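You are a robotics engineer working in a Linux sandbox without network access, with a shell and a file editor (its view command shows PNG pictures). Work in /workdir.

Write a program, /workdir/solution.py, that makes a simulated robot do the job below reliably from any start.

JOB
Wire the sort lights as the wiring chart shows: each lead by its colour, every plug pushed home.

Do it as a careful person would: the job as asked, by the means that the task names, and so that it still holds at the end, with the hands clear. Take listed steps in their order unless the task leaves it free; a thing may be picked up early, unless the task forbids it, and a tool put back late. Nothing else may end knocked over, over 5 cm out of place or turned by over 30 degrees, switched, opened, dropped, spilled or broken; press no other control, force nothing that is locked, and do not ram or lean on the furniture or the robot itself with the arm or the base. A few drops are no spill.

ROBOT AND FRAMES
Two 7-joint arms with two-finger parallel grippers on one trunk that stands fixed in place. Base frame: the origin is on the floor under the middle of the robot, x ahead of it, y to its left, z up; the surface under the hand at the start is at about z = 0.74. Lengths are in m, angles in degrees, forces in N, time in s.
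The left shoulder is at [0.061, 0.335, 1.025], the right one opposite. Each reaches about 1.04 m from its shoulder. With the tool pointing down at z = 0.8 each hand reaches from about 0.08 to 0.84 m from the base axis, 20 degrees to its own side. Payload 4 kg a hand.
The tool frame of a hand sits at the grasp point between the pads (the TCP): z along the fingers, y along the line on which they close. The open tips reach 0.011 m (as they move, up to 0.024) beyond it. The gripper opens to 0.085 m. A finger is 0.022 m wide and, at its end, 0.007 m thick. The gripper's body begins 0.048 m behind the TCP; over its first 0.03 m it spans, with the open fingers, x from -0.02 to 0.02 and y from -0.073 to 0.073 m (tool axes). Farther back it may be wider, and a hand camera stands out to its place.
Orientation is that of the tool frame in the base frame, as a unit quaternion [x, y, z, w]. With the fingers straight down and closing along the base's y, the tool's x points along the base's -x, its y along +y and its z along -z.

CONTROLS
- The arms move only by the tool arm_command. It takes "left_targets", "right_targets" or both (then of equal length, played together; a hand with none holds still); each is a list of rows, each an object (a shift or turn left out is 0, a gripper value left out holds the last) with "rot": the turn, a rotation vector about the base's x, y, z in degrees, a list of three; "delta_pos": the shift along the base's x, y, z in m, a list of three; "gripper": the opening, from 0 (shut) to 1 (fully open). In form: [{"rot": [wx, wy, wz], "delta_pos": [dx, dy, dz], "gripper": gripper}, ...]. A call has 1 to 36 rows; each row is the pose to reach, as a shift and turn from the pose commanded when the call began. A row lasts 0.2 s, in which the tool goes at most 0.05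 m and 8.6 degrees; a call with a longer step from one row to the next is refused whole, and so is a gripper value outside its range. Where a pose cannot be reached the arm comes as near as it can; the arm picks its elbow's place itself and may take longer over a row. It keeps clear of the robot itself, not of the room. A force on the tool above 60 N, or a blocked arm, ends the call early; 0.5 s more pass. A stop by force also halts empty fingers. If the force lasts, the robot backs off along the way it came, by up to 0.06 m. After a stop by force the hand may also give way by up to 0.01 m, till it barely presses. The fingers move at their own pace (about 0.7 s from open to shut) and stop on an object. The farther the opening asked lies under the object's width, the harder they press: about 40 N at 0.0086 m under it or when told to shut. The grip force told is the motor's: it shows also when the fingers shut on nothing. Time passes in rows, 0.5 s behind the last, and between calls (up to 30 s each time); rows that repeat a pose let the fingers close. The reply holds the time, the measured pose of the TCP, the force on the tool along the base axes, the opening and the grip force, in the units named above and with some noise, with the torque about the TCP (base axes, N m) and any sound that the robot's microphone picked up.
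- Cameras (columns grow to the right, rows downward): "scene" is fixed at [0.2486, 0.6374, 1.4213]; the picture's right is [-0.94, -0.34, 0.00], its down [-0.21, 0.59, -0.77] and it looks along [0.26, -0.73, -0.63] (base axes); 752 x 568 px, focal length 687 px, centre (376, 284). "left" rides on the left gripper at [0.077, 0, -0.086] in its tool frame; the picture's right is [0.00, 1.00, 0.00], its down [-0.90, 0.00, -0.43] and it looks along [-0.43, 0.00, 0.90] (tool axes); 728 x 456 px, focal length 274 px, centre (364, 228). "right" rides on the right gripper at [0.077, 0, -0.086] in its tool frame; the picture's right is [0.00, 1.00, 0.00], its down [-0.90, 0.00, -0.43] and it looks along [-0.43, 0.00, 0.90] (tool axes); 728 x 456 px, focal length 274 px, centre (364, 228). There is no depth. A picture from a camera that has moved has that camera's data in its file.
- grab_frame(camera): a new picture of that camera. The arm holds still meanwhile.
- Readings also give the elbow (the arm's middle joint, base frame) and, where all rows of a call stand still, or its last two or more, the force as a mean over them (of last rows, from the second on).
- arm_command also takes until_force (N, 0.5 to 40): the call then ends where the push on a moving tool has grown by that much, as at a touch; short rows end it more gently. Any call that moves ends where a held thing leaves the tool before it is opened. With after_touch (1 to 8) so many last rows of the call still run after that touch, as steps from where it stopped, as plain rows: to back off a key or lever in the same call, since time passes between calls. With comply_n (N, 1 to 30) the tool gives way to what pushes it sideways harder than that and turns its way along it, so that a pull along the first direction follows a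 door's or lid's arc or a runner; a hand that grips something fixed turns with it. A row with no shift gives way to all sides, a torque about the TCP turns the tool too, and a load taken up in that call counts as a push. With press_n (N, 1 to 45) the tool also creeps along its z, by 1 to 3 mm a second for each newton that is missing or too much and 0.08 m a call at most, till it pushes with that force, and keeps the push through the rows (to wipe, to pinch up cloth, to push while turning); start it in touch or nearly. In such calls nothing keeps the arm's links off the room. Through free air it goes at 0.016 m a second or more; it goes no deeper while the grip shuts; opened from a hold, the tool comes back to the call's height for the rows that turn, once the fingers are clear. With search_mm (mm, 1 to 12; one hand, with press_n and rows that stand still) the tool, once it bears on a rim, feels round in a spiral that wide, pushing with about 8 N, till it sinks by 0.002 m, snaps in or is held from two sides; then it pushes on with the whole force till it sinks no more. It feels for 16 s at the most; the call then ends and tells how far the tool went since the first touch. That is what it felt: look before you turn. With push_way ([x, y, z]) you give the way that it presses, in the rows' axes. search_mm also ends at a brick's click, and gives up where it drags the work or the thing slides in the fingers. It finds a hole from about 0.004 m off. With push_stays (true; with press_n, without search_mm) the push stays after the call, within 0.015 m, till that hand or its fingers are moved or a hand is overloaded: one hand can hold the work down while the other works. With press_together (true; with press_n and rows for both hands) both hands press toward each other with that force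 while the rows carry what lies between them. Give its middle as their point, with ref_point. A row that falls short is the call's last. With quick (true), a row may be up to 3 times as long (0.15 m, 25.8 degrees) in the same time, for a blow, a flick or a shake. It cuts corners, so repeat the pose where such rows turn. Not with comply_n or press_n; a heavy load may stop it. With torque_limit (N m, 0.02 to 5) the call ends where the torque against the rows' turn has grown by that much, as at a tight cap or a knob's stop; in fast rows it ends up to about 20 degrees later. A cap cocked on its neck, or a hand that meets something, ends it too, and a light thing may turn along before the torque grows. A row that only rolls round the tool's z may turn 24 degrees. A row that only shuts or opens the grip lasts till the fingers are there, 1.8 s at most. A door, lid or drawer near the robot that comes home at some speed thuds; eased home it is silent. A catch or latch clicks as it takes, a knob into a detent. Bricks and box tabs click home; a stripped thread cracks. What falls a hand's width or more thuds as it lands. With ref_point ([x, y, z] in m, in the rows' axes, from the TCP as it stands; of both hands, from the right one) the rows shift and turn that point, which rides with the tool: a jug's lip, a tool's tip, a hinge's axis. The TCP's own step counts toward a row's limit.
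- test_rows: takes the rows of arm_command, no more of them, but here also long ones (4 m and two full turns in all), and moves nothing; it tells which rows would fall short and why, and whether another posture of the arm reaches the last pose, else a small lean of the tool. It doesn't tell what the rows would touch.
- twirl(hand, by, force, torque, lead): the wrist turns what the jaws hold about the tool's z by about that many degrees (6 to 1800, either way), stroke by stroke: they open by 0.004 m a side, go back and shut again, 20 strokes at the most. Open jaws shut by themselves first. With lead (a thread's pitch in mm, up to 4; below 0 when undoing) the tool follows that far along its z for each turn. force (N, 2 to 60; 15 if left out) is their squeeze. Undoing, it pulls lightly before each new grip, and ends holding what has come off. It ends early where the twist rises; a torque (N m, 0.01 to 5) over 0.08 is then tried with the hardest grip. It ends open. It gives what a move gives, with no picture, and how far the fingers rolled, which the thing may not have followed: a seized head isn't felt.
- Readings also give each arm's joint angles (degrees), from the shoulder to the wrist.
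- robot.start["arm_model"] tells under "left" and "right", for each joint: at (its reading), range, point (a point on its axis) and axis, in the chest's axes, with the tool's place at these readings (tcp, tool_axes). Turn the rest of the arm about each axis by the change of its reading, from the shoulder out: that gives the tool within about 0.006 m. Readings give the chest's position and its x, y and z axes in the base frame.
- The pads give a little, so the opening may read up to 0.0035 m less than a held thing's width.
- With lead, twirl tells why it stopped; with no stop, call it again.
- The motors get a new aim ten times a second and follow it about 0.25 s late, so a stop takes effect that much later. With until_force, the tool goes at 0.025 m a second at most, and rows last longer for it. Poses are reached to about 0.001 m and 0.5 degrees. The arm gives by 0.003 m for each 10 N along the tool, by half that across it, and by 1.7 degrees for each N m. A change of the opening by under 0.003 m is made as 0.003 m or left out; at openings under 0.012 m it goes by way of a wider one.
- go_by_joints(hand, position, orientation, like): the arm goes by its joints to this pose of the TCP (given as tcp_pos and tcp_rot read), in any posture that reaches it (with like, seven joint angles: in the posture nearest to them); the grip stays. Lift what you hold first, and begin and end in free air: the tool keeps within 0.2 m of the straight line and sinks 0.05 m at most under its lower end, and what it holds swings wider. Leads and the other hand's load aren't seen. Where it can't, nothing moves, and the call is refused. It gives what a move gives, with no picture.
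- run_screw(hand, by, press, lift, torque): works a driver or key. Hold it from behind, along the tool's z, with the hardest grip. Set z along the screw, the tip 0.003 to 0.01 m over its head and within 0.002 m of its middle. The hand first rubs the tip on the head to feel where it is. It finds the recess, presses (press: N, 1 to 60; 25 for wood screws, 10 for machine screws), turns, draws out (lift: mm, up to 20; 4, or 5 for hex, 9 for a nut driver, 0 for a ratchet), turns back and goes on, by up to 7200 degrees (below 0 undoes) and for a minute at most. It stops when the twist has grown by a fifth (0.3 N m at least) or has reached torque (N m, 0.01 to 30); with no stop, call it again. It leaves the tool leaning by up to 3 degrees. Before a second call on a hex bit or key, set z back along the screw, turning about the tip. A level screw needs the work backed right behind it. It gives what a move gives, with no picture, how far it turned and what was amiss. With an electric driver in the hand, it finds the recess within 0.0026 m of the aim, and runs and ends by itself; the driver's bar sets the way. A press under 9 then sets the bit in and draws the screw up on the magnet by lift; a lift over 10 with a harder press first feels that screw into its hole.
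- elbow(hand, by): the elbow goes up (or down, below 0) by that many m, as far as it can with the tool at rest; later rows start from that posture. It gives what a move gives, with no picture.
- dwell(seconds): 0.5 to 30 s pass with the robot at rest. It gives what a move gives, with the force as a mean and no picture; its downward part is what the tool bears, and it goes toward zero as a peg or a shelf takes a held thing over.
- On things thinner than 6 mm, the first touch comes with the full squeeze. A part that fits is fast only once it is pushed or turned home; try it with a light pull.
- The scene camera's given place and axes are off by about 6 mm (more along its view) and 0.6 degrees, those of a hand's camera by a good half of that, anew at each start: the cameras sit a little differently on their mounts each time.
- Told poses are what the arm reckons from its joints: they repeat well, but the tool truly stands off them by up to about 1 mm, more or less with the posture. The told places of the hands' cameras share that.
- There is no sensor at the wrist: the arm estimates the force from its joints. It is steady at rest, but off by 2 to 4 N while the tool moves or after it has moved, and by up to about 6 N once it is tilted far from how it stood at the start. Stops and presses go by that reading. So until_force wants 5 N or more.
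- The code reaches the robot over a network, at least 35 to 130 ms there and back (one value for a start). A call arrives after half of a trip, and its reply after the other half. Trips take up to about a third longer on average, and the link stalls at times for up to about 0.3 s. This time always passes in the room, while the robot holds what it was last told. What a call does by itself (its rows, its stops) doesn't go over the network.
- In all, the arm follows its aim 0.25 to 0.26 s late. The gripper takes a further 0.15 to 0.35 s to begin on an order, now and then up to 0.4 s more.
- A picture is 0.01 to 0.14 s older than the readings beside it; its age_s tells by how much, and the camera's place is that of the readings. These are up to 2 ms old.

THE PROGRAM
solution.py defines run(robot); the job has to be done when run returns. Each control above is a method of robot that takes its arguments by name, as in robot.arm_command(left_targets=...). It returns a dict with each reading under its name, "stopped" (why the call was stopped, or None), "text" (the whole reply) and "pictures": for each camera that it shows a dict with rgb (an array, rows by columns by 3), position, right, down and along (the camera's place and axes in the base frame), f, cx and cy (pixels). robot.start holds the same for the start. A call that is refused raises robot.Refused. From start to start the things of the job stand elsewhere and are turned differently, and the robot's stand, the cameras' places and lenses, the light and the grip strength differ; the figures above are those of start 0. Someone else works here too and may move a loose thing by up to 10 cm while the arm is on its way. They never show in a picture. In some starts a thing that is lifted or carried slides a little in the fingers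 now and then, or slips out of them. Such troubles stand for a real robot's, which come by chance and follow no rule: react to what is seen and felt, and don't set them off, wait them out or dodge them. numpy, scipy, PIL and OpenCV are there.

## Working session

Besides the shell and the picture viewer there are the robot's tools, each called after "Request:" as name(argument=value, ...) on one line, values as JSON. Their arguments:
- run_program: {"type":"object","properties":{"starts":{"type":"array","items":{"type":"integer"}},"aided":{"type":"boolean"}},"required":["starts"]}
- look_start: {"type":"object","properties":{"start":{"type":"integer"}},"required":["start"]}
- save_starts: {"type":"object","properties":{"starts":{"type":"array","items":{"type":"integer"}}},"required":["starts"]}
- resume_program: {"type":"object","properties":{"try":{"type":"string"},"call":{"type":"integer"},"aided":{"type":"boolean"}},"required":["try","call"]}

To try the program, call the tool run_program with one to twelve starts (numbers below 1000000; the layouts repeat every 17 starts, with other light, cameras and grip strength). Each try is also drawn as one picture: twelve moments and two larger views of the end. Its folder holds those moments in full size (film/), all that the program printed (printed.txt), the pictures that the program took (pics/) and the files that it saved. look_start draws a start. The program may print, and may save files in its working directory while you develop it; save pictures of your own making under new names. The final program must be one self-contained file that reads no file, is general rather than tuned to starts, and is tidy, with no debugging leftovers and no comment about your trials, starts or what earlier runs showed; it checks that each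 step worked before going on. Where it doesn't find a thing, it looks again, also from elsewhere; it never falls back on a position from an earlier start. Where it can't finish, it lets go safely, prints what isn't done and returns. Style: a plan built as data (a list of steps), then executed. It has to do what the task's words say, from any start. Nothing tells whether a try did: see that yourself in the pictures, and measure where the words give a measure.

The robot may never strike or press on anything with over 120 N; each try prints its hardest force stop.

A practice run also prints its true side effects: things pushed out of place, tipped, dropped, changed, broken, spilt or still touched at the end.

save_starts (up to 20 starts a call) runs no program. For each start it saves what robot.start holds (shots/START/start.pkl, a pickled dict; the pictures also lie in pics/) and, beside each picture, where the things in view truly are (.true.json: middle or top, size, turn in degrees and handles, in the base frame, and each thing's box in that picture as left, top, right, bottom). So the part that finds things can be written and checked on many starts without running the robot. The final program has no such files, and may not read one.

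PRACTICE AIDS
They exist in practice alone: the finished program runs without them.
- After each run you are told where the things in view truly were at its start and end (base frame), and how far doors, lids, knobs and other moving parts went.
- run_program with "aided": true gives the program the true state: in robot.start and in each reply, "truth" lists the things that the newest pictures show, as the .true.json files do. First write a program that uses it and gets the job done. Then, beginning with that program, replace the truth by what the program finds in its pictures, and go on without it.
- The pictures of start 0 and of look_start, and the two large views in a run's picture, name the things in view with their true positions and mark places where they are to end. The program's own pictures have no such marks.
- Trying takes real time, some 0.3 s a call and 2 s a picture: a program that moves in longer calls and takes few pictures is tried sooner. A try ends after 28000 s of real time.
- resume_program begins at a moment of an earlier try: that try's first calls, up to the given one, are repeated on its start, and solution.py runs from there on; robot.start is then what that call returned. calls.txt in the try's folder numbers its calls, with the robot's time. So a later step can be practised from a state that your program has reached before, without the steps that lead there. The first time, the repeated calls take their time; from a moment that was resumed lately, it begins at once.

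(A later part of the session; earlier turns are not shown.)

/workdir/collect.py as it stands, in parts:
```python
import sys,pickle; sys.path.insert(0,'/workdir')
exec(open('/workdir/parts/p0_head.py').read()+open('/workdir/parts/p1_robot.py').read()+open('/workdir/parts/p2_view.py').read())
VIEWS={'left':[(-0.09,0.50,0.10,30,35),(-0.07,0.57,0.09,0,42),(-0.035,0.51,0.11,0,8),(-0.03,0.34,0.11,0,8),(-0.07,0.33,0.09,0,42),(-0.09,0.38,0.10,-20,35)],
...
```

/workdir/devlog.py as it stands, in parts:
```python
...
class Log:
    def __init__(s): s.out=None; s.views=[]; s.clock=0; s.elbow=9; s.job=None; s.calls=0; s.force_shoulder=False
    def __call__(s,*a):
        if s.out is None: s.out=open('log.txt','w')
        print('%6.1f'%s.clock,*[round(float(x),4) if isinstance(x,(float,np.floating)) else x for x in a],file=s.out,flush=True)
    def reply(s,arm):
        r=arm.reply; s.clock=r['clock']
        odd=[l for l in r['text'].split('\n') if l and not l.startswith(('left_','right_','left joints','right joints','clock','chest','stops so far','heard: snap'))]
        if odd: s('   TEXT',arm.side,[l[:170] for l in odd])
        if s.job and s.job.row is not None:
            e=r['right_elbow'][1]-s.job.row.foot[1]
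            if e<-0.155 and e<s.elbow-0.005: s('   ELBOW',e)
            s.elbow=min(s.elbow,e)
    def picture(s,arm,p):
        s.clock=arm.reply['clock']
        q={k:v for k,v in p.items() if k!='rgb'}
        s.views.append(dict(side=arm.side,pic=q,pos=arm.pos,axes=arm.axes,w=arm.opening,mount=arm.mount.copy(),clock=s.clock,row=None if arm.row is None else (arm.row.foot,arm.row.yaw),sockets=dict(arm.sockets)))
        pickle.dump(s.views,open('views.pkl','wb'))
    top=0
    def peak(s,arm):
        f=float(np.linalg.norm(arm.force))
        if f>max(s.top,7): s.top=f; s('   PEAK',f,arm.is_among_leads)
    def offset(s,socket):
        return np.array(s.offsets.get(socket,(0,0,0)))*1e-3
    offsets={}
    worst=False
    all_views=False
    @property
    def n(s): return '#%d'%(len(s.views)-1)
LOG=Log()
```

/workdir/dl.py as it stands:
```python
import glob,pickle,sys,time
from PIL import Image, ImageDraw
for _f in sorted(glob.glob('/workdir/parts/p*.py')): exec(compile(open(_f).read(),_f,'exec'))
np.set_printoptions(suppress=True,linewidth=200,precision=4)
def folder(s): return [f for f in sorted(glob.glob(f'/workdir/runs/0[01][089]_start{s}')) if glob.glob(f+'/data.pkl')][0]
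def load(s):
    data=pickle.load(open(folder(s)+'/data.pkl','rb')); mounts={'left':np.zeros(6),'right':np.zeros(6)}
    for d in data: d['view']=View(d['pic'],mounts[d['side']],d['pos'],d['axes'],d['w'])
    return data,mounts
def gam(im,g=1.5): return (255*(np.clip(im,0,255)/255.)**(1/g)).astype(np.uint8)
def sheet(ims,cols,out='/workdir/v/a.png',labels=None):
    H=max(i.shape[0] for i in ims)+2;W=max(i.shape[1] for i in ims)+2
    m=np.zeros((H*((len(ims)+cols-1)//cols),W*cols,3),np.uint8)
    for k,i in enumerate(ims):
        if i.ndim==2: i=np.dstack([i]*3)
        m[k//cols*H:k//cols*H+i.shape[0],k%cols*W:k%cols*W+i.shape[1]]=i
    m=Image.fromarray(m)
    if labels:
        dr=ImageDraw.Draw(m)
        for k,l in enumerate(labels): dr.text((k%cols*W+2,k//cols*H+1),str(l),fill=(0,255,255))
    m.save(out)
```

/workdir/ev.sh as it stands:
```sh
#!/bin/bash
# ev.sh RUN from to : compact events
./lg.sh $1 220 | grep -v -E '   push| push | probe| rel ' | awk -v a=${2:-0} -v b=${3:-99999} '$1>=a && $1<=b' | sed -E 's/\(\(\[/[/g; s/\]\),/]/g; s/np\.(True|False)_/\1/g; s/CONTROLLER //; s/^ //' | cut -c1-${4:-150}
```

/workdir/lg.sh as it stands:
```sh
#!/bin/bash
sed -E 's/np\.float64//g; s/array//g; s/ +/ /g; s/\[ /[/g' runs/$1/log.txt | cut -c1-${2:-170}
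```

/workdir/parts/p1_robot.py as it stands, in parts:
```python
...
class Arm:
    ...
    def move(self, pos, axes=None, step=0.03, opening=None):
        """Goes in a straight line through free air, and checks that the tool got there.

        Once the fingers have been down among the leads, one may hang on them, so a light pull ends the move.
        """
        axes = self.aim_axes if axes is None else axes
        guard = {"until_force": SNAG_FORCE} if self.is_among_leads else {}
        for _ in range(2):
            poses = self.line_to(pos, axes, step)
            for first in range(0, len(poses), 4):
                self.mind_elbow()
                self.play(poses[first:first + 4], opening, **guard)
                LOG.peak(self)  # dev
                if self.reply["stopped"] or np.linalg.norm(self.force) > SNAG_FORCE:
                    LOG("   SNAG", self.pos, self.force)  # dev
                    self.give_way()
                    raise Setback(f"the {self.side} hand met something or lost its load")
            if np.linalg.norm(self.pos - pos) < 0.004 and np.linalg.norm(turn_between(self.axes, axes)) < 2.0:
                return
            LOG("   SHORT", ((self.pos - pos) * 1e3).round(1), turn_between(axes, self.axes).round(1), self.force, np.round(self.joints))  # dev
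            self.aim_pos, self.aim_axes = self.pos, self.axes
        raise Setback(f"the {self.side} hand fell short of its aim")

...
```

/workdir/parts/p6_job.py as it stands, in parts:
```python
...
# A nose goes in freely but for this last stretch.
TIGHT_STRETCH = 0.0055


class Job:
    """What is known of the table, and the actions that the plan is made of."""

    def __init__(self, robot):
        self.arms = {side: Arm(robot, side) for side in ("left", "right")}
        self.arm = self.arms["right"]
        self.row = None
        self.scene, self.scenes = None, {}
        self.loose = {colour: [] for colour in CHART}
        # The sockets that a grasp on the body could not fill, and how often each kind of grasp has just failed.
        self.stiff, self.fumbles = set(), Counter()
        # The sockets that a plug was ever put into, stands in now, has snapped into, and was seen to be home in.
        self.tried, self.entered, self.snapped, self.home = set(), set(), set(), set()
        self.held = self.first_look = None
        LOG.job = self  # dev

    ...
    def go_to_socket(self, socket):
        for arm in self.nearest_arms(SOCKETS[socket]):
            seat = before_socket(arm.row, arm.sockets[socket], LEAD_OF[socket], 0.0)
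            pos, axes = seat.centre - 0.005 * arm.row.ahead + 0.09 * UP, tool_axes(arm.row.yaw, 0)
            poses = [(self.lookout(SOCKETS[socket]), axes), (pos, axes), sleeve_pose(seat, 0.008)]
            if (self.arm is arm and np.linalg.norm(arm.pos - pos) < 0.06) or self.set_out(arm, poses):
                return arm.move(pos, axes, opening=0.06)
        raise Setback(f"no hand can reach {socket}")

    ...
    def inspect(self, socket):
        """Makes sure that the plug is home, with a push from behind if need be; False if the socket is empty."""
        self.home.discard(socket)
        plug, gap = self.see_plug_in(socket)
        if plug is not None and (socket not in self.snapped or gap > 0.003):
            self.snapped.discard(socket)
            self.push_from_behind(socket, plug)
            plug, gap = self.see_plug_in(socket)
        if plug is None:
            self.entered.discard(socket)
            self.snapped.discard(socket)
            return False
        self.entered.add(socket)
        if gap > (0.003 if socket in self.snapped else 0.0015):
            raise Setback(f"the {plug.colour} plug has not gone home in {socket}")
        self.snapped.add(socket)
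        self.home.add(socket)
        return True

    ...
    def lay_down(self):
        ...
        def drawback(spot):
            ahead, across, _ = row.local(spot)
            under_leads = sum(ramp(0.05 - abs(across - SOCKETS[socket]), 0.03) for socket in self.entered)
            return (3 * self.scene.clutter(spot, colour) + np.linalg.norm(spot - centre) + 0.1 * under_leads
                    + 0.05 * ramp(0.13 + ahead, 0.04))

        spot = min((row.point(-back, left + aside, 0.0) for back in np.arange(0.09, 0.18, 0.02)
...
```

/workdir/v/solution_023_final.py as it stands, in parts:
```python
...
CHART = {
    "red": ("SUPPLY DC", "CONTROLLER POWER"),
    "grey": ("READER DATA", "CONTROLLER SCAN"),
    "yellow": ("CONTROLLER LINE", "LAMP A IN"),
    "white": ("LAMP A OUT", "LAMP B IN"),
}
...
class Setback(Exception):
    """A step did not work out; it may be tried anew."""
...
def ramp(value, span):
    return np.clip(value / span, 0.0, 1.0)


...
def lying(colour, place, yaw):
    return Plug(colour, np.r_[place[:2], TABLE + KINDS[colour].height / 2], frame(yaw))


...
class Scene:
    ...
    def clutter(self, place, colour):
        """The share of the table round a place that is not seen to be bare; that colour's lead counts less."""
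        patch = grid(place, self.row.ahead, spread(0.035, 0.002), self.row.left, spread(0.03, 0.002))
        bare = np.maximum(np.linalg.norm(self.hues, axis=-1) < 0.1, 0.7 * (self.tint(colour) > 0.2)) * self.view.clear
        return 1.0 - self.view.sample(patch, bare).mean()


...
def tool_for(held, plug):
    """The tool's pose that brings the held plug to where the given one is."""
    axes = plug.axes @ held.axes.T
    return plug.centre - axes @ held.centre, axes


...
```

```bash
cd /workdir && for s in 120 121 126; do echo == $s; ./ev.sh 031_start$s 0 9999 230 | grep -E "order|PEAK|SNAG|SHORT|TEXT|SETBACK|tuck|ELBOW|pushed|refused" | cut -c1-200; done; ./ev.sh 031_start121 0 9999 200 | grep -B8 -A6 "SETBACK"
```

```text
== 120
91.7 order ['DC', 'DATA', 'POWER', 'SCAN', 'LINE', 'IN', 'OUT', 'BIN'] 3.754 left {('DATA', 'OWER'): 2.5}
159.8 pushed True [1.3 0.3 -0.7] F [-11.7 3.8 3.6]
226.0 pushed True [1.6 0.2 -0. ] F [-11.7 3.3 2.9]
261.7 SETBACK the red plug has to be laid in a better place first
332.1 pushed True [0.8 0. -0.1] F [-18. 6.1 4.3]
391.2 pushed True [0.7 -0.2 0. ] F [-14.2 4.6 2.7]
451.8 pushed True [-0. 0.5 -0.2] F [-19.6 -1.7 5.6]
511.4 pushed True [-0.4 0.4 0. ] F [-20.5 -1.5 3.3]
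592.4 pushed True [0.6 0.6 0.2] F [-12.8 -0.5 7. ]
670.5 ELBOW -0.1765
672.0 tuck [0.3132, -0.5211, 1.301] [0.303, -0.45, 1.3472] [0. 0.3 0.3]
682.9 pushed True [-0.9 0.1 0. ] F [-10.9 0.8 5.9]
== 121
102.5 order ['BIN', 'OUT', 'LINE', 'IN', 'SCAN', 'POWER', 'DATA', 'DC'] 1.0563 left {}
170.1 pushed True [1.5 0.1 0.4] F [-10.5 0.2 1.1]
237.2 pushed True [2.8 0.1 0. ] F [-24.6 -2.8 5.8]
306.7 pushed True [0.3 0.1 -0.2] F [-16.1 -1.4 5.2]
366.0 pushed True [0.5 0.1 0. ] F [-17.7 0.5 5.1]
428.0 pushed True [1.6 0.1 0. ] F [-13.5 6. 3.7]
445.2 SHORT [-1.7 0.4 -2. ] [0.1 -2.1 0.2] [2.4 0.9 1.6] [38. 43. -4. 55. 4. 80. 138.]
495.7 pushed True [0.2 0.1 -0.7] F [-10.3 4.5 2.8]
552.9 pushed True [1.4 0.2 0.1] F [-15.8 6. 6.5]
612.1 pushed True [0.8 0.5 -0.2] F [-18.1 3.9 6.4]
646.4 TEXT left ['left hand out of reach, approached as far as the arm can: row 3 (row 3: joint 4 at its end (1 is at the shoulder); short by 0.011 m and 0.0 degrees)']
646.4 SHORT [-2.3 11.1 -0.5] [-0.1 -0.6 0. ] [1.9 1.7 1.6] [31. 77. 1. 2. -1. 100. 149.]
647.2 TEXT left ['left hand out of reach, approached as far as the arm can: row 1 (row 1: joint 4 at its end (1 is at the shoulder); short by 0.009 m and 1.0 degrees)']
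647.2 SHORT [-2.9 9.4 -1.2] [-0.2 -0.6 0. ] [2.4 2.1 1.4] [31. 77. 1. 1. -1. 101. 149.]
647.2 SETBACK the left hand fell short of its aim
== 126
94.6 order ['IN', 'OUT', 'BIN', 'SCAN', 'LINE', 'POWER', 'DATA', 'DC'] 3.4983 left {('SCAN', 'LINE'): 1.5, ('OWER', 'DATA'): 1.0}
143.6 pushed True [0. 0.3 -0.2] F [-14.5 -2.4 0.4]
190.6 tuck [0.2191, -0.4761, 1.386] [0.1611, -0.377, 1.431] [0.6 -0.2 0.7]
229.1 pushed True [0.7 0.4 -0.2] F [-18.4 -1.3 3.4]
277.1 tuck [0.2868, -0.477, 1.3469] [0.2729, -0.3839, 1.3838] [-0.1 0. 0.2]
295.4 pushed True [0.3 0.4 0. ] F [-21.1 0.3 6. ]
375.3 pushed True [1. -0.2 0.3] F [-19.7 6. 4.2]
436.5 pushed True [0.9 0.5 0. ] F [-21.6 -5.8 4. ]
502.7 pushed True [-0.2 -0.5 -0.2] F [-8. -0.7 1.7]
547.5 SETBACK the grey plug has to be laid in a better place first
620.1 pushed True [1.6 -0.2 0.1] F [-15. 0.4 3.9]
688.3 pushed True [0. -0.7 0.3] F [-15.8 -2.2 3.4]
636.2 #58 seat READER DATA [0.8 0.2 0. ] 0.8302
636.2 STEP inspect POWER
644.4 #59 seat POWER [1. 0.5 0. ] 0.9574
644.4 STEP inspect SCAN
646.4 TEXT left ['left hand out of reach, approached as far as the arm can: row 3 (row 3: joint 4 at its end (1 is at the shoulder); short by 0.011 m and 0.0 degrees)']
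646.4 SHORT [-2.3 11.1 -0.5] [-0.1 -0.6 0. ] [1.9 1.7 1.6] [31. 77. 1. 2. -1. 100. 149.]
647.2 TEXT left ['left hand out of reach, approached as far as the arm can: row 1 (row 1: joint 4 at its end (1 is at the shoulder); short by 0.009 m and 1.0 degrees)']
647.2 SHORT [-2.9 9.4 -1.2] [-0.2 -0.6 0. ] [2.4 2.1 1.4] [31. 77. 1. 1. -1. 101. 149.]
647.2 SETBACK the left hand fell short of its aim
650.8 STEP inspect SCAN
659.9 #60 seat SCAN [0.8 0. 0. ] 0.8203
659.9 STEP inspect LINE
662.2 #61 seat LINE [0.8 0.2 0. ] 0.8737
662.2 STEP inspect LAMP A IN
671.4 #62 seat LAMP A IN [0.7 -0.2 0. ] 0.8861
```

```bash
cd /workdir && ./ev.sh 031_start120 620 700 200; awk '$2>=650 && $2<=690' runs/031_start120/calls.txt | tr '\n' ';'; echo; grep -h -E "ELBOW|tuck" runs/01[89]_*/log.txt runs/02[0-2]_*/log.txt | sed -E 's/ +/ /g' | cut -c1-110 | head -50
```

```text
648.1 #56 hover [0.4502 -0.3423 0.747 ] -72.0 match 0.8456 room 0.03 14 (0.017, (0.031), 0, 15, -72) [-18. 38. -42. 118. 57. 48. 45.]
654.8 closed 0.0172
655.8 #57 gripped white w 0.0172 43.7 F [1.1 -0.3 1.4] dz 0.0002 fit-plug [0.2 0.5 0. ] in hand [-3.6 0.5 22. ] 0.6895
670.5 ELBOW -0.1765
672.0 tuck [0.3132, -0.5211, 1.301] [0.303, -0.45, 1.3472] [0. 0.3 0.3]
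676.1 slip 8 0.2329 0.225
676.1 #58 hold w 0.0172
679.2 entered 0 0 [5.3 0.1 0.1] F [-3.9 1.1 3.2]
682.9 pushed True [-0.9 0.1 0. ] F [-10.9 0.8 5.9]
690.2 #59 seat LAMP B IN [-0.2 -0.2 0. ] 0.7111
690.2 STEP inspect SUPPLY DC
424 650.2 s arm_command;425 652.9 s arm_command;426 653.6 s arm_command;427 654.8 s arm_command;428 655.8 s dwell;429 655.9 s grab_frame;430 656.9 s arm_command;431 658.6 s arm_command;432 661.0 s arm_command;433 662.0 s arm_command;434 664.8 s arm_command;435 667.7 s arm_command;436 670.5 s arm_command;437 672.0 s elbow;438 673.1 s arm_command;439 675.1 s arm_command;440 676.1 s dwell;441 676.1 s grab_frame;442 677.2 s arm_command;443 679.2 s arm_command;444 679.9 s arm_command;445 680.7 s arm_command;446 681.4 s arm_command;447 682.1 s arm_command;448 682.9 s arm_command;449 683.6 s arm_command;450 684.8 s arm_command;451 686.9 s arm_command;452 687.9 s arm_command;453 689.2 s arm_command;
 336.8 ELBOW -0.161
 338.4 tuck [0.3619, -0.4071, 1.308] [0.3461, -0.3468, 1.333] [-0.1 0.5 0.3]
 519.7 ELBOW -0.1563
 521.6 tuck [0.3029, -0.5019, 1.322] [0.293, -0.4061, 1.367] [-0.5 0.4 -0.3]
 292.0 ELBOW -0.1655
 293.7 tuck [0.3079, -0.51, 1.313] [0.3001, -0.4248, 1.358] [0. 0.2 0.3]
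 533.1 tuck [0.3271, -0.5399, 1.2732] [0.326, -0.468, 1.3208] [-0.5 0.6 0.6]
 380.6 tuck [0.2171, -0.432, 1.402] [0.202, -0.389, 1.4171] [ 0. -0.4 -0.2]
 397.9 tuck [0.3489, -0.436, 1.3122] [0.3379, -0.367, 1.3392] [-0.3 0.3 -0.1]
 577.0 tuck [0.263, -0.437, 1.3781] [0.2439, -0.3611, 1.4021] [-0.3 0.5 0.1]
 556.9 ELBOW -0.1725
 558.6 tuck [0.3068, -0.4681, 1.3363] [0.2779, -0.3781, 1.381] [-0.4 0.2 0.1]
 561.3 tuck [0.294, -0.4269, 1.3611] [0.2851, -0.3759, 1.377] [-0.6 0.5 0.3]
 650.4 tuck [0.1799, -0.4411, 1.413] [0.1638, -0.3891, 1.4281] [0. 0. 0.1]
 545.6 tuck [0.303, -0.4789, 1.3341] [0.284, -0.3748, 1.3781] [ 0. -0.1 0.5]
 366.6 tuck [0.2999, -0.4791, 1.337] [0.2821, -0.3461, 1.3822] [ 0.4 -0.3 0.3]
 266.2 tuck [0.298, -0.477, 1.339] [0.285, -0.3901, 1.375] [0.1 0.3 0.3]
 299.8 tuck [0.257, -0.4771, 1.3658] [0.2451, -0.3761, 1.3998] [-0.2 -0.1 0.5]
 580.3 ELBOW -0.1585
 582.3 tuck [0.3111, -0.503, 1.3151] [0.3039, -0.4101, 1.3581] [-0.5 0.3 -0.3]
 452.4 tuck [0.295, -0.479, 1.341] [0.274, -0.3591, 1.3859] [ 0.1 0.9 -0.2]
 335.0 tuck [0.311, -0.479, 1.328] [0.277, -0.4181, 1.3741] [ 0.2 0. -0.8]
 601.5 tuck [0.2881, -0.4773, 1.3471] [0.2739, -0.389, 1.382] [-0.1 0.4 0.5]
 631.8 tuck [0.3221, -0.4821, 1.3171] [0.3189, -0.4149, 1.3449] [ 0.2 -0.2 0.3]
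 329.7 tuck [0.31, -0.4759, 1.33] [0.277, -0.4139, 1.3749] [ 0.6 0.8 -0.3]
 485.1 tuck [0.3031, -0.4849, 1.332] [0.2941, -0.405, 1.3671] [0. 0.2 0. ]
 554.1 tuck [0.2959, -0.4837, 1.3367] [0.2781, -0.3889, 1.38] [-0.1 0.2 -0.3]
 527.4 ELBOW -0.1575
 529.2 tuck [0.303, -0.5031, 1.3219] [0.2922, -0.4101, 1.3661] [ 0.1 0.2 -0.3]
 226.0 tuck [0.217, -0.4742, 1.3879] [0.1559, -0.3621, 1.4329] [ 0.1 -0.2 0. ]
 373.6 tuck [0.29, -0.4761, 1.3462] [0.276, -0.381, 1.3821] [-0.1 0.2 0.4]
 442.9 tuck [0.307, -0.4981, 1.321] [0.2982, -0.394, 1.3659] [-0.3 0.3 0.2]
 354.9 ELBOW -0.1608
 356.6 tuck [0.3632, -0.4061, 1.3071] [0.347, -0.3478, 1.3322] [ 1.2 -0.4 1.1]
 483.9 ELBOW -0.1582
 485.8 tuck [0.3041, -0.5032, 1.321] [0.292, -0.4102, 1.3661] [-0.2 0.2 0.1]
 784.1 tuck [0.32, -0.535, 1.285] [0.3188, -0.464, 1.328] [-0.1 0.1 0. ]
```

```bash
cd /workdir && python - <<'E'
def sub(path, a, b):
    s=open(path).read()
    assert s.count(a)==1,(path,a,s.count(a))
    open(path,'w').write(s.replace(a,b))
P1='parts/p1_robot.py'; P6='parts/p6_job.py'
sub(P1,'range(0, len(poses), 4)','range(0, len(poses), 2)')
sub(P1,'poses[first:first + 4]','poses[first:first + 2]')
sub(P6,'np.linalg.norm(arm.pos - pos) < 0.06)','np.linalg.norm(arm.pos - pos) < 0.045)')
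E
./build.sh final && grep -n "LOG\|# dev\|truth\|open(" solution.py; awk 'length>120' solution.py; python -m pyflakes solution.py 2>/dev/null; cp -r parts v/parts_032
```

```text
1335 solution.py
```

Request:
run_program(starts=[127,128,129,130,131,132])

```text
start 127: the program ran to its end; ended at 858 s after 664 calls; force stops 0; side effects: none; picture: runs/032_start127/film.png
truly, at the start (base frame, m): red lead middle [0.464, 0.212, 0.743]; red plug middle [0.56, 0.296, 0.746], turned -85.0 degrees; red plug middle [0.573, 0.146, 0.746], turned -85.0 degrees; grey lead middle [0.443, 0.006, 0.743]; grey plug middle [0.549, 0.048, 0.745], turned -97.0 degrees; grey plug middle [0.535, -0.061, 0.745], turned -97.0 degrees; yellow lead middle [0.465, -0.189, 0.743]; yellow plug middle [0.548, -0.116, 0.747], turned -72.0 degrees; yellow plug middle [0.575, -0.202, 0.747], turned -72.0 degrees; white lead middle [0.449, -0.297, 0.743]; white plug middle [0.562, -0.303, 0.747], turned -120.0 degrees; white plug middle [0.513, -0.39, 0.747], turned -120.0 degrees
truly, at the end (base frame, m): red lead middle [0.547, 0.173, 0.759]; red plug middle [0.635, 0.29, 0.78], turned -90.0 degrees; red plug middle [0.635, 0.055, 0.779], turned -90.0 degrees; grey lead middle [0.542, 0.079, 0.76]; grey plug middle [0.634, 0.165, 0.779], turned -90.0 degrees; grey plug middle [0.634, -0.005, 0.78], turned -90.0 degrees; yellow lead middle [0.539, -0.113, 0.761]; yellow plug middle [0.636, -0.065, 0.78], turned -90.0 degrees; yellow plug middle [0.636, -0.16, 0.78], turned -90.0 degrees; white lead middle [0.539, -0.283, 0.761]; white plug middle [0.636, -0.22, 0.78], turned -90.0 degrees; white plug middle [0.636, -0.345, 0.78], turned -90.0 degrees
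plug_in CONTROLLER POWER: the red plug has to be laid in a better place first.
All eight plugs are home.

start 128: the program ran to its end; ended at 904 s after 631 calls; force stops 0; side effects: none; picture: runs/032_start128/film.png
truly, at the start (base frame, m): red lead middle [0.384, 0.241, 0.742]; red plug middle [0.472, 0.333, 0.746], turned -79.0 degrees; red plug middle [0.499, 0.187, 0.746], turned -79.0 degrees; grey lead middle [0.452, 0.096, 0.743]; grey plug middle [0.554, 0.149, 0.745], turned -92.0 degrees; grey plug middle [0.551, 0.039, 0.745], turned -92.0 degrees; yellow lead middle [0.508, -0.046, 0.743]; yellow plug middle [0.617, -0.061, 0.747], turned -122.0 degrees; yellow plug middle [0.569, -0.138, 0.747], turned -122.0 degrees; white lead middle [0.48, -0.411, 0.743]; white plug middle [0.536, -0.313, 0.747], turned -56.0 degrees; white plug middle [0.592, -0.396, 0.747], turned -56.0 degrees; wiring chart middle [0.88, -0.052, 0.873], turned -90.0 degrees
truly, at the end (base frame, m): red lead middle [0.546, 0.172, 0.763]; red plug middle [0.635, 0.29, 0.78], turned -90.0 degrees; red plug middle [0.635, 0.055, 0.78], turned -90.0 degrees; grey lead middle [0.542, 0.08, 0.76]; grey plug middle [0.635, 0.165, 0.78], turned -90.0 degrees; grey plug middle [0.634, -0.005, 0.78], turned -90.0 degrees; yellow lead middle [0.539, -0.113, 0.761]; yellow plug middle [0.636, -0.065, 0.78], turned -90.0 degrees; yellow plug middle [0.636, -0.16, 0.78], turned -90.0 degrees; white lead middle [0.539, -0.283, 0.761]; white plug middle [0.636, -0.22, 0.78], turned -90.0 degrees; white plug middle [0.636, -0.345, 0.78], turned -90.0 degrees
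All eight plugs are home.

start 129: the program ran to its end; ended at 914 s after 681 calls; force stops 0; side effects: none; picture: runs/032_start129/film.png
truly, at the start (base frame, m): red lead middle [0.415, 0.187, 0.743]; red plug middle [0.459, 0.307, 0.746], turned -56.0 degrees; red plug middle [0.544, 0.183, 0.746], turned -56.0 degrees; grey lead middle [0.475, 0.074, 0.743]; grey plug middle [0.589, 0.091, 0.745], turned -111.0 degrees; grey plug middle [0.55, -0.012, 0.745], turned -111.0 degrees; yellow lead middle [0.509, -0.113, 0.743]; yellow plug middle [0.619, -0.109, 0.747], turned -112.0 degrees; yellow plug middle [0.586, -0.192, 0.747], turned -112.0 degrees; white lead middle [0.463, -0.314, 0.743]; white plug middle [0.576, -0.302, 0.747], turned -110.0 degrees; white plug middle [0.541, -0.396, 0.747], turned -110.0 degrees
truly, at the end (base frame, m): red lead middle [0.546, 0.171, 0.764]; red plug middle [0.635, 0.29, 0.78], turned -90.0 degrees; red plug middle [0.635, 0.055, 0.78], turned -90.0 degrees; grey lead middle [0.542, 0.08, 0.76]; grey plug middle [0.634, 0.165, 0.78], turned -90.0 degrees; grey plug middle [0.634, -0.005, 0.78], turned -90.0 degrees; yellow lead middle [0.539, -0.112, 0.761]; yellow plug middle [0.636, -0.065, 0.78], turned -90.0 degrees; yellow plug middle [0.636, -0.16, 0.78], turned -90.0 degrees; white lead middle [0.539, -0.282, 0.76]; white plug middle [0.636, -0.22, 0.78], turned -90.0 degrees; white plug middle [0.636, -0.345, 0.78], turned -90.0 degrees
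plug_in CONTROLLER POWER: the red plug has to be laid in a better place first.
All eight plugs are home.

start 130: the program ran to its end; ended at 1172 s after 752 calls; force stops 0; side effects: none; picture: runs/032_start130/film.png
truly, at the start (base frame, m): red lead middle [0.455, 0.189, 0.743]; red plug middle [0.505, 0.306, 0.746], turned -59.0 degrees; red plug middle [0.582, 0.177, 0.746], turned -59.0 degrees; grey lead middle [0.49, -0.043, 0.743]; grey plug middle [0.581, 0.026, 0.745], turned -82.0 degrees; grey plug middle [0.597, -0.083, 0.745], turned -82.0 degrees; yellow lead middle [0.408, -0.126, 0.743]; yellow plug middle [0.496, -0.058, 0.747], turned -76.0 degrees; yellow plug middle [0.517, -0.145, 0.747], turned -76.0 degrees; white lead middle [0.45, -0.369, 0.743]; white plug middle [0.51, -0.273, 0.747], turned -58.0 degrees; white plug middle [0.563, -0.358, 0.747], turned -58.0 degrees
truly, at the end (base frame, m): red lead middle [0.547, 0.173, 0.759]; red plug middle [0.635, 0.29, 0.78], turned -90.0 degrees; red plug middle [0.635, 0.055, 0.78], turned -90.0 degrees; grey lead middle [0.545, 0.073, 0.761]; grey plug middle [0.632, 0.165, 0.78], turned -91.0 degrees; grey plug middle [0.634, -0.005, 0.779], turned -90.0 degrees; yellow lead middle [0.538, -0.113, 0.76]; yellow plug middle [0.636, -0.065, 0.78], turned -90.0 degrees; yellow plug middle [0.636, -0.16, 0.779], turned -90.0 degrees; white lead middle [0.539, -0.283, 0.76]; white plug middle [0.636, -0.22, 0.78], turned -90.0 degrees; white plug middle [0.636, -0.345, 0.78], turned -90.0 degrees
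plug_in CONTROLLER SCAN: the grey plug has to be laid in a better place first.
let_go: the left hand met something or lost its load.
plug_in CONTROLLER SCAN: the fingers missed the grey plug.
plug_in CONTROLLER SCAN: the grey plug has to be laid in a better place first.
All eight plugs are home.

start 131: the program ran to its end; ended at 916 s after 678 calls; force stops 0; side effects: none; picture: runs/032_start131/film.png
truly, at the start (base frame, m): red lead middle [0.407, 0.226, 0.743]; red plug middle [0.523, 0.28, 0.746], turned -101.0 degrees; red plug middle [0.495, 0.133, 0.746], turned -101.0 degrees; grey lead middle [0.453, 0.076, 0.743]; grey plug middle [0.567, 0.061, 0.745], turned -126.0 degrees; grey plug middle [0.501, -0.028, 0.746], turned -126.0 degrees; yellow lead middle [0.482, -0.048, 0.743]; yellow plug middle [0.591, -0.061, 0.747], turned -121.0 degrees; yellow plug middle [0.544, -0.138, 0.747], turned -121.0 degrees; white lead middle [0.451, -0.288, 0.743]; white plug middle [0.55, -0.234, 0.747], turned -88.0 degrees; white plug middle [0.554, -0.334, 0.747], turned -87.0 degrees
truly, at the end (base frame, m): red lead middle [0.547, 0.172, 0.759]; red plug middle [0.635, 0.29, 0.78], turned -90.0 degrees; red plug middle [0.635, 0.055, 0.779], turned -89.0 degrees; grey lead middle [0.543, 0.083, 0.761]; grey plug middle [0.634, 0.164, 0.78], turned -89.0 degrees; grey plug middle [0.634, -0.005, 0.78], turned -90.0 degrees; yellow lead middle [0.539, -0.112, 0.761]; yellow plug middle [0.636, -0.065, 0.78], turned -90.0 degrees; yellow plug middle [0.636, -0.16, 0.78], turned -90.0 degrees; white lead middle [0.539, -0.283, 0.761]; white plug middle [0.636, -0.22, 0.78], turned -90.0 degrees; white plug middle [0.636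, -0.345, 0.78], turned -90.0 degrees
plug_in CONTROLLER SCAN: the grey plug has to be laid in a better place first.
All eight plugs are home.

start 132: the program ran to its end; ended at 877 s after 649 calls; force stops 0; side effects: none; picture: runs/032_start132/film.png
truly, at the start (base frame, m): red lead middle [0.545, 0.204, 0.743]; red plug middle [0.658, 0.262, 0.746], turned -98.0 degrees; red plug middle [0.636, 0.114, 0.746], turned -98.0 degrees; grey lead middle [0.534, -0.08, 0.743]; grey plug middle [0.587, -0.045, 0.745], turned -58.0 degrees; grey plug middle [0.644, -0.138, 0.745], turned -58.0 degrees; yellow lead middle [0.459, -0.199, 0.743]; yellow plug middle [0.514, -0.103, 0.747], turned -54.0 degrees; yellow plug middle [0.567, -0.176, 0.747], turned -54.0 degrees; white lead middle [0.486, -0.362, 0.743]; white plug middle [0.598, -0.344, 0.747], turned -107.0 degrees; white plug middle [0.569, -0.44, 0.747], turned -107.0 degrees
truly, at the end (base frame, m): red lead middle [0.597, 0.122, 0.758]; red plug middle [0.685, 0.24, 0.779], turned -89.0 degrees; red plug middle [0.685, 0.005, 0.78], turned -90.0 degrees; grey lead middle [0.609, 0.062, 0.766]; grey plug middle [0.684, 0.114, 0.779], turned -89.0 degrees; grey plug middle [0.684, -0.055, 0.78], turned -90.0 degrees; yellow lead middle [0.589, -0.162, 0.761]; yellow plug middle [0.686, -0.115, 0.78], turned -90.0 degrees; yellow plug middle [0.686, -0.21, 0.78], turned -90.0 degrees; white lead middle [0.589, -0.333, 0.761]; white plug middle [0.686, -0.27, 0.78], turned -90.0 degrees; white plug middle [0.686, -0.395, 0.78], turned -90.0 degrees
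truly, parts that move: desk lamp switch slides from 0 (shut) to 2 (open) mm: -0 at the start, -0 to -0 on the way, -0 at the end
All eight plugs are home.
```

```bash
cd /workdir; python - <<'E'
import glob,json,numpy as np
from dl import *
F=sorted(glob.glob('/workdir/runs/032_start130/pics/*.json'))
T={int(l.split()[0]):l.split()[1] for l in open('/workdir/runs/032_start130/calls.txt')}
for k,f in enumerate(F):
    d=json.load(open(f))
    if k>=18: print(f.split('/')[-1][:-5],np.round(d['position'],3),end=' | ')
E
```

```text
107_right [ 0.392 -0.113  1.055] | 111_right [ 0.392 -0.284  1.056] | 115_right [ 0.392 -0.105  1.055] | 123_right [ 0.391 -0.085  0.882] | 130_right [ 0.392 -0.084  0.832] | 147_right [ 0.501 -0.066  0.865] | 169_right [ 0.552 -0.067  0.957] | 178_left [0.394 0.242 1.054] | 187_left [0.493 0.125 0.881] | 197_left [0.494 0.124 0.83 ] | 214_left [0.507 0.055 0.864] | 234_left [0.554 0.054 0.956] | 243_left [ 0.394 -0.028  1.054] | 252_left [0.482 0.01  0.88 ] | 258_left [0.479 0.012 0.83 ] | 276_left [0.507 0.165 0.866] | 298_left [0.554 0.165 0.956] | 308_right [ 0.393 -0.084  1.055] | 313_left [0.393 0.037 1.054] | 318_right [ 0.392 -0.204  1.055] | 323_left [0.394 0.255 1.054] | 331_left [ 0.546 -0.009  0.903] | 339_left [0.514 0.023 0.85 ] | 367_right [ 0.392 -0.068  1.056] | 376_left [ 0.429 -0.061  0.904] | 393_right [ 0.393 -0.083  1.055] | 402_left [ 0.427 -0.065  0.904] | 409_left [ 0.388 -0.055  0.851] | 430_right [ 0.393 -0.082  1.055] | 439_left [ 0.433 -0.072  0.88 ] | 445_left [ 0.434 -0.073  0.83 ] | 461_left [ 0.506 -0.005  0.866] | 483_left [ 0.554 -0.004  0.956] | 492_left [0.393 0.307 1.054] | 499_left [0.452 0.215 0.881] | 505_left [0.452 0.215 0.83 ] | 521_left [0.507 0.291 0.864] | 538_left [0.554 0.29  0.955] | 547_right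 [ 0.392 -0.148  1.055] | 555_right [ 0.55  -0.189  0.906] | 562_right [ 0.528 -0.177  0.832] | 577_right [ 0.5   -0.16   0.865] | 601_right [ 0.551 -0.162  0.957] | 610_right [ 0.392 -0.318  1.055] | 617_right [ 0.418 -0.331  0.882] | 624_right [ 0.419 -0.331  0.831] | 639_right [ 0.499 -0.222  0.865] | 659_right [ 0.551 -0.223  0.957] | 668_right [ 0.391 -0.361  1.055] | 676_right [ 0.471 -0.314  0.883] | 682_right [ 0.47  -0.316  0.832] | 695_right [ 0.501 -0.346  0.865] | 714_right [ 0.552 -0.348  0.957] | 727_left [0.555 0.29  0.956] | 738_left [0.555 0.164 0.956] | 749_left [0.554 0.055 0.956] | 761_left [ 0.554 -0.005  0.957] | 773_right [ 0.552 -0.068  0.957] | 784_right [ 0.552 -0.163  0.957] | 795_right [ 0.552 -0.222  0.958] | 807_right [ 0.552 -0.347  0.957] | 
```

View /workdir/runs/032_start130/film.png

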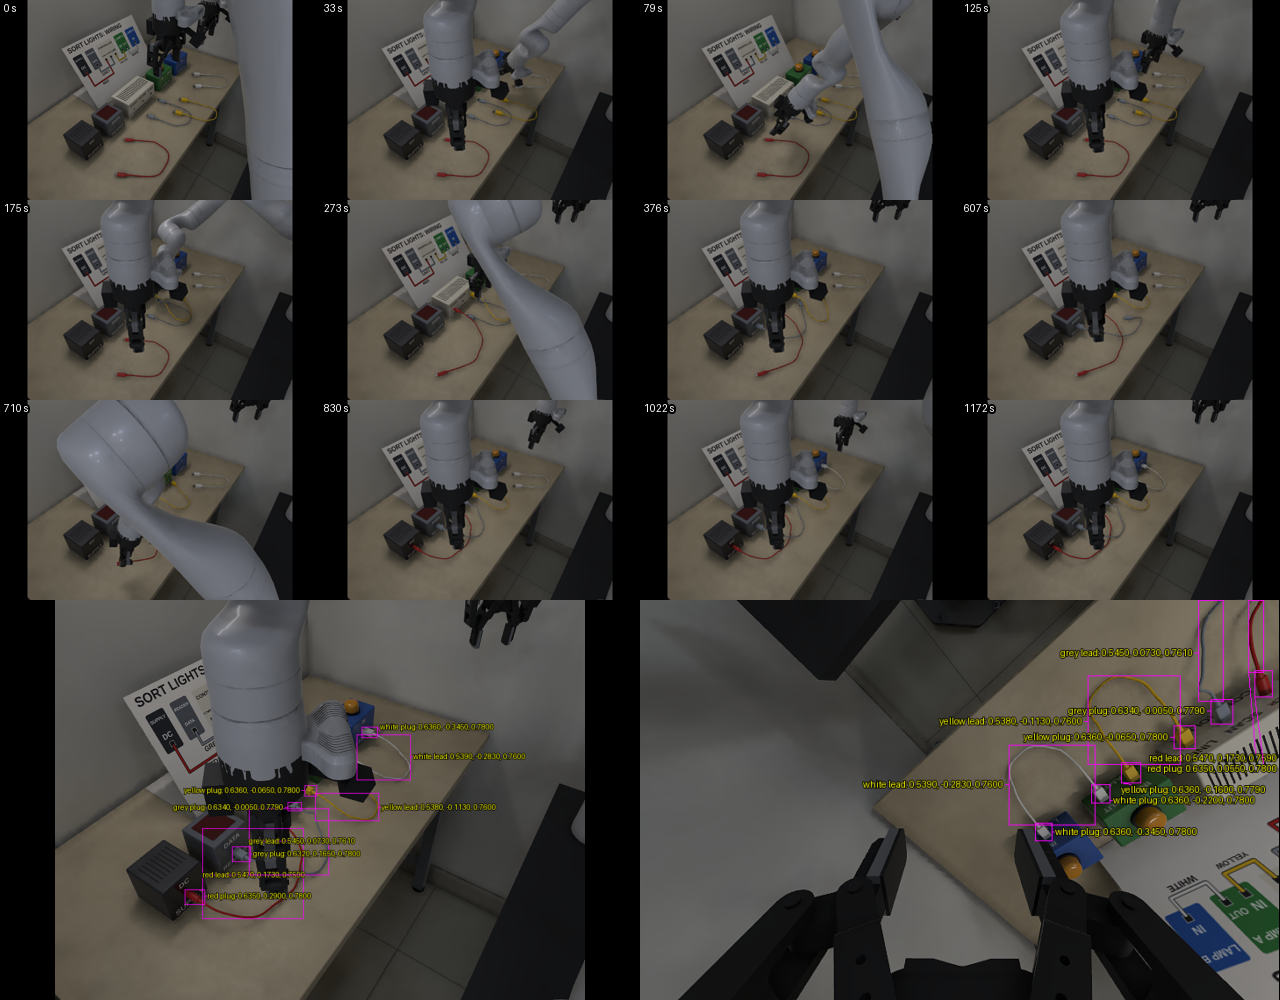

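```bash
cd /workdir && python - <<'E'
from dl import *
R='/workdir/runs/032_start130/pics/'
def im(n): return np.array(Image.open(glob.glob(R+'%03d_*.png'%n)[0]).convert('RGB'))[::-1,::-1]
a=[cv2.resize(gam(im(n)[150:250,304:424],1.4),(360,300),interpolation=cv2.INTER_CUBIC) for n in (298,738,483,761)]
ns=(243,308,313,331,339,367,376,393,402,409,430,492)
b=[gam(im(n)[80:380,184:544],1.3) for n in ns]
sheet(a+b,4,labels=[298,738,483,761]+list(ns))
E
```

```text
(no output)
```

View /workdir/v/a.png

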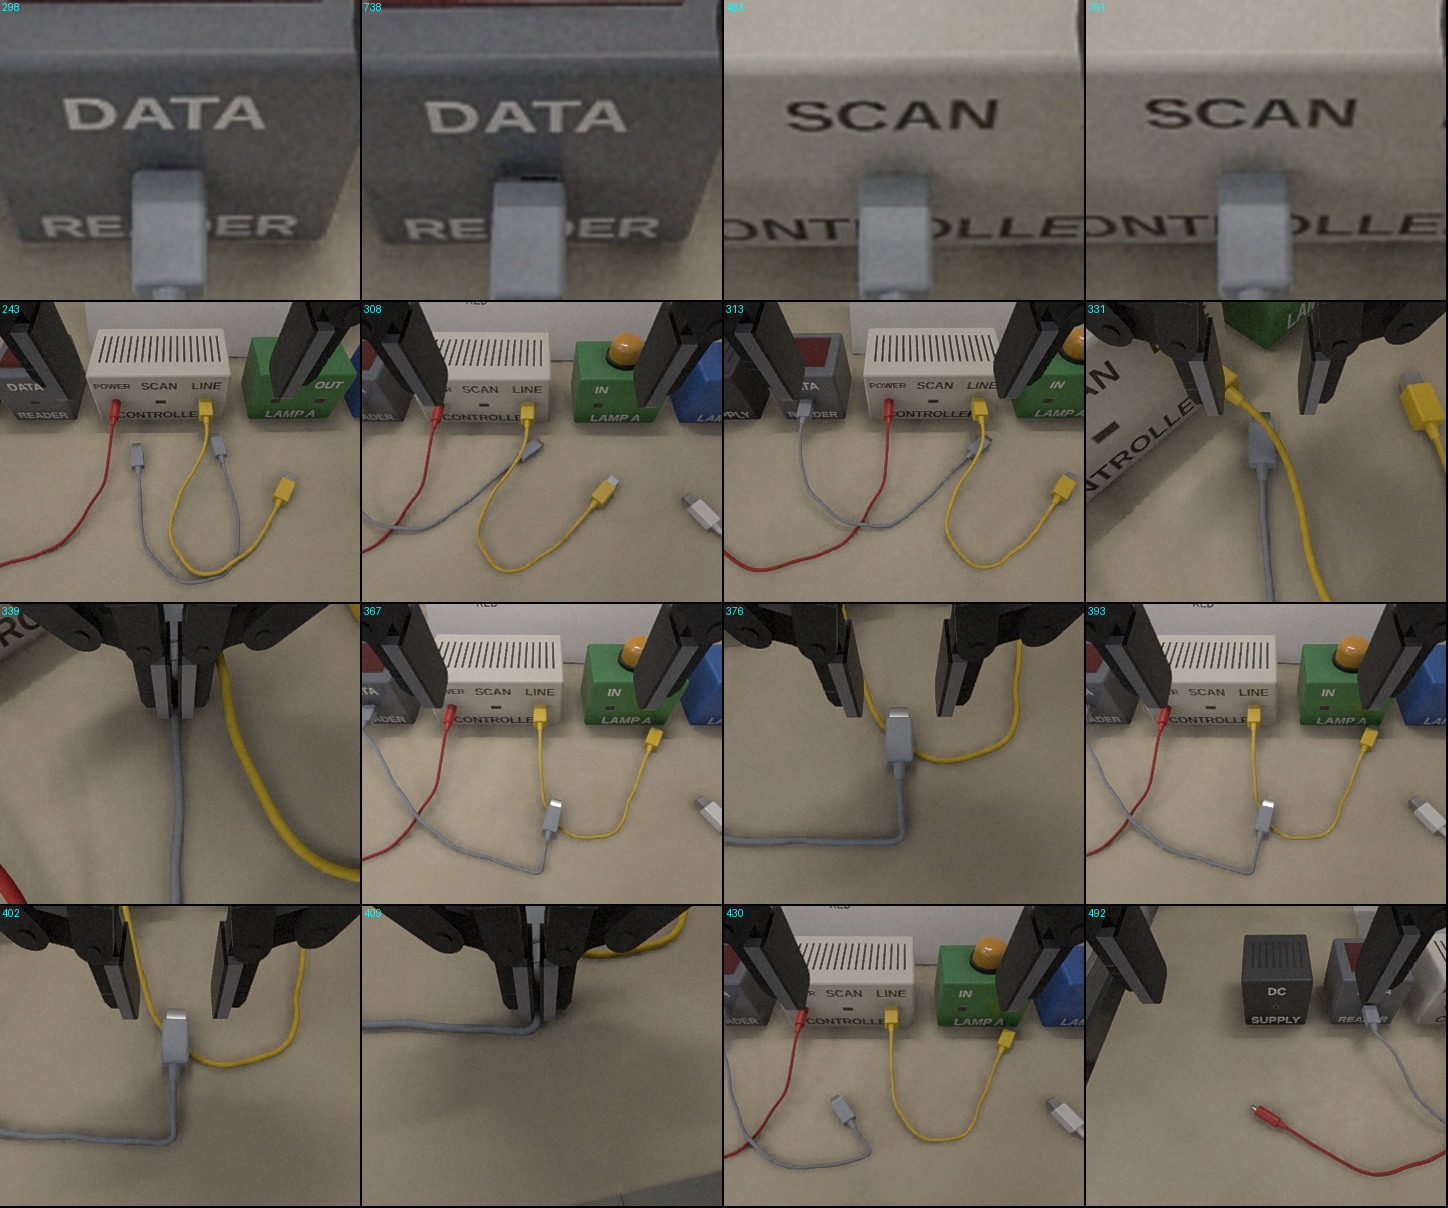

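```bash
cd /workdir && cat > t23.py <<'E'
import glob,re,numpy as np
from collections import defaultdict
A=defaultdict(list); D=[]
for f in sorted(glob.glob('runs/01[789]_*/log.txt')+glob.glob('runs/02[0-28]_*/log.txt')+glob.glob('runs/031_*/log.txt')):
    g=defaultdict(list)
    for l in open(f):
        m=re.search(r'#(\d+) seat ([A-Z ]+?) \[(.*?)\] ([\d.-]+)',l)
        if m:
            v=[float(x) for x in m[3].split()]
            if float(m[4])>0.5: g[m[2]].append((-v[0],float(m[4]),int(m[1])))
    for s,v in g.items():
        A[s]+=[x[0] for x in v]
        D.append((v[-1][0]-v[0][0],f.split('/')[1],s,[(x[0],round(x[1],2),x[2]) for x in v]))
for s,v in A.items(): print(s.ljust(18),len(v),np.percentile(v,[0,5,50,95,99,100]).round(1))
D.sort(key=lambda d:-abs(d[0]))
print(len(D),np.percentile([abs(d[0]) for d in D],[50,90,95,99]))
for d in D[:14]: print(round(d[0],1),*d[1:])
E
python t23.py
```

```text
SUPPLY DC          107 [-2.  -1.8 -1.2 -0.5 -0.   0. ]
CONTROLLER POWER   95 [-2.7 -1.8 -1.3 -0.8 -0.5  0. ]
READER DATA        104 [-4.  -1.5 -0.8 -0.2  0.   0.2]
CONTROLLER SCAN    91 [-2.2 -1.3 -0.7 -0.3  0.   0. ]
CONTROLLER LINE    107 [-1.7 -1.  -0.5  0.5  1.2  1.2]
LAMP A IN          107 [-1.2 -1.  -0.5  0.2  0.2  0.3]
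LAMP A OUT         107 [-1.  -0.7 -0.2  0.6  1.   1.8]
LAMP B IN          109 [-1.7 -1.   0.2  1.7  2.7  3.3]
277 [0.2 0.5 0.7 1. ]
-2.8 017_start55 READER DATA [(-1.2, 0.81, 58), (-4.0, 0.5, 60)]
1.2 028_start120 CONTROLLER POWER [(-1.2, 0.96, 26), (0.0, 0.96, 68)]
-1.0 019_start94 LAMP A OUT [(1.0, 0.72, 31), (0.0, 0.66, 63)]
1.0 020_start114 LAMP B IN [(-0.2, 0.69, 52), (0.3, 0.69, 53), (-0.2, 0.65, 54), (1.0, 0.73, 106), (0.8, 0.7, 107), (0.8, 0.62, 108)]
-0.9 017_start54 CONTROLLER LINE [(-0.8, 0.9, 26), (-1.7, 0.9, 63)]
0.9 017_start62 CONTROLLER POWER [(-1.7, 0.94, 31), (-0.7, 0.91, 65), (-0.8, 0.91, 82)]
0.9 020_start106 READER DATA [(-1.2, 0.76, 42), (-1.0, 0.75, 43), (-0.8, 0.69, 44), (-0.8, 0.78, 82), (-0.8, 0.76, 83), (-0.7, 0.72, 84), (-1.3, 0.78, 110), (-0.8, 0.73, 111), (-1.2, 0.69, 112), (-1.2, 0.8, 138), (-1.0, 0.76, 139), (-0.3, 0.72, 140)]
-0.8 022_start111 LAMP A OUT [(1.8, 0.64, 58), (1.0, 0.64, 75)]
-0.7 019_start96 CONTROLLER SCAN [(-0.5, 0.81, 50), (-1.2, 0.81, 64)]
0.7 020_start103 LAMP B IN [(0.0, 0.75, 49), (0.3, 0.74, 50), (0.2, 0.7, 51), (0.2, 0.74, 103), (0.8, 0.74, 104), (0.5, 0.7, 105), (0.2, 0.73, 144), (0.3, 0.74, 145), (0.2, 0.68, 146), (0.3, 0.75, 185), (0.7, 0.73, 186), (0.7, 0.7, 187)]
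-0.7 020_start114 LAMP A OUT [(-0.0, 0.71, 35), (0.3, 0.67, 36), (-0.7, 0.74, 37), (-0.3, 0.71, 103), (0.3, 0.68, 104), (-0.7, 0.73, 105)]
0.7 020_start114 CONTROLLER LINE [(0.5, 0.83, 72), (0.7, 0.82, 73), (1.2, 0.78, 74), (0.7, 0.83, 97), (1.2, 0.82, 98), (1.2, 0.76, 99)]
0.7 022_start105 LAMP A OUT [(-0.7, 0.91, 26), (-0.0, 0.75, 69)]
0.7 022_start115 CONTROLLER SCAN [(-1.0, 0.81, 37), (-0.2, 0.78, 102), (-0.3, 0.82, 106)]
```

```bash
cd /workdir && python - <<'E'
def sub(path, a, b):
    s=open(path).read()
    assert s.count(a)==1,(path,a,s.count(a))
    open(path,'w').write(s.replace(a,b))
P6='parts/p6_job.py'
sub(P6,'''TIGHT_STRETCH = 0.0055
''','''TIGHT_STRETCH = 0.0055
# A plug that seems to have come out by more than this since it was pushed home is pushed again.
LOOSENING = 0.0008
# So far from the socket of its other end a plug can go while its lead stays slack.
SLACK_REACH = 0.28
''')
sub(P6,'''        self.held = self.first_look = None
''','''        # The gap that each plug showed when it had just gone home.
        self.home_gaps = {}
        self.held = self.first_look = None
''')
sub(P6,'''        if plug is not None and (socket not in self.snapped or gap > 0.003):
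''','''        widest = self.home_gaps[socket] + LOOSENING if socket in self.home_gaps else 0.003
        if plug is not None and (socket not in self.snapped or gap > widest):
''')
sub(P6,'''        if gap > (0.003 if socket in self.snapped else 0.0015):
            raise Setback(f"the {plug.colour} plug has not gone home in {socket}")
''','''        if gap > (0.003 if socket in self.snapped else 0.0015 + self.home_gaps.get(socket, 0.0)):
            raise Setback(f"the {plug.colour} plug has not gone home in {socket}")
        self.home_gaps.setdefault(socket, gap)
''')
sub(P6,'''            return (3 * self.scene.clutter(spot, colour) + np.linalg.norm(spot - centre) + 0.1 * under_leads
                    + 0.05 * ramp(0.13 + ahead, 0.04))
''','''            grip = tool_for(self.held, lying(colour, spot, row.yaw))[0]
            tug = sum(max(0.0, np.linalg.norm(grip - arm.sockets[end]) + np.linalg.norm(self.held.centre) - SLACK_REACH)
                      for end in CHART[colour] if end in self.entered)
            tug *= not LOG.no_tug  # dev
            return (3 * self.scene.clutter(spot, colour) + np.linalg.norm(spot - centre) + 0.1 * under_leads
                    + 0.05 * ramp(0.13 + ahead, 0.04) + 10 * tug)
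''')
sub('devlog.py','    worst=False\n','    worst=False\n    no_tug=True\n')
E
./build.sh
```

```text
1383 solution.py
```

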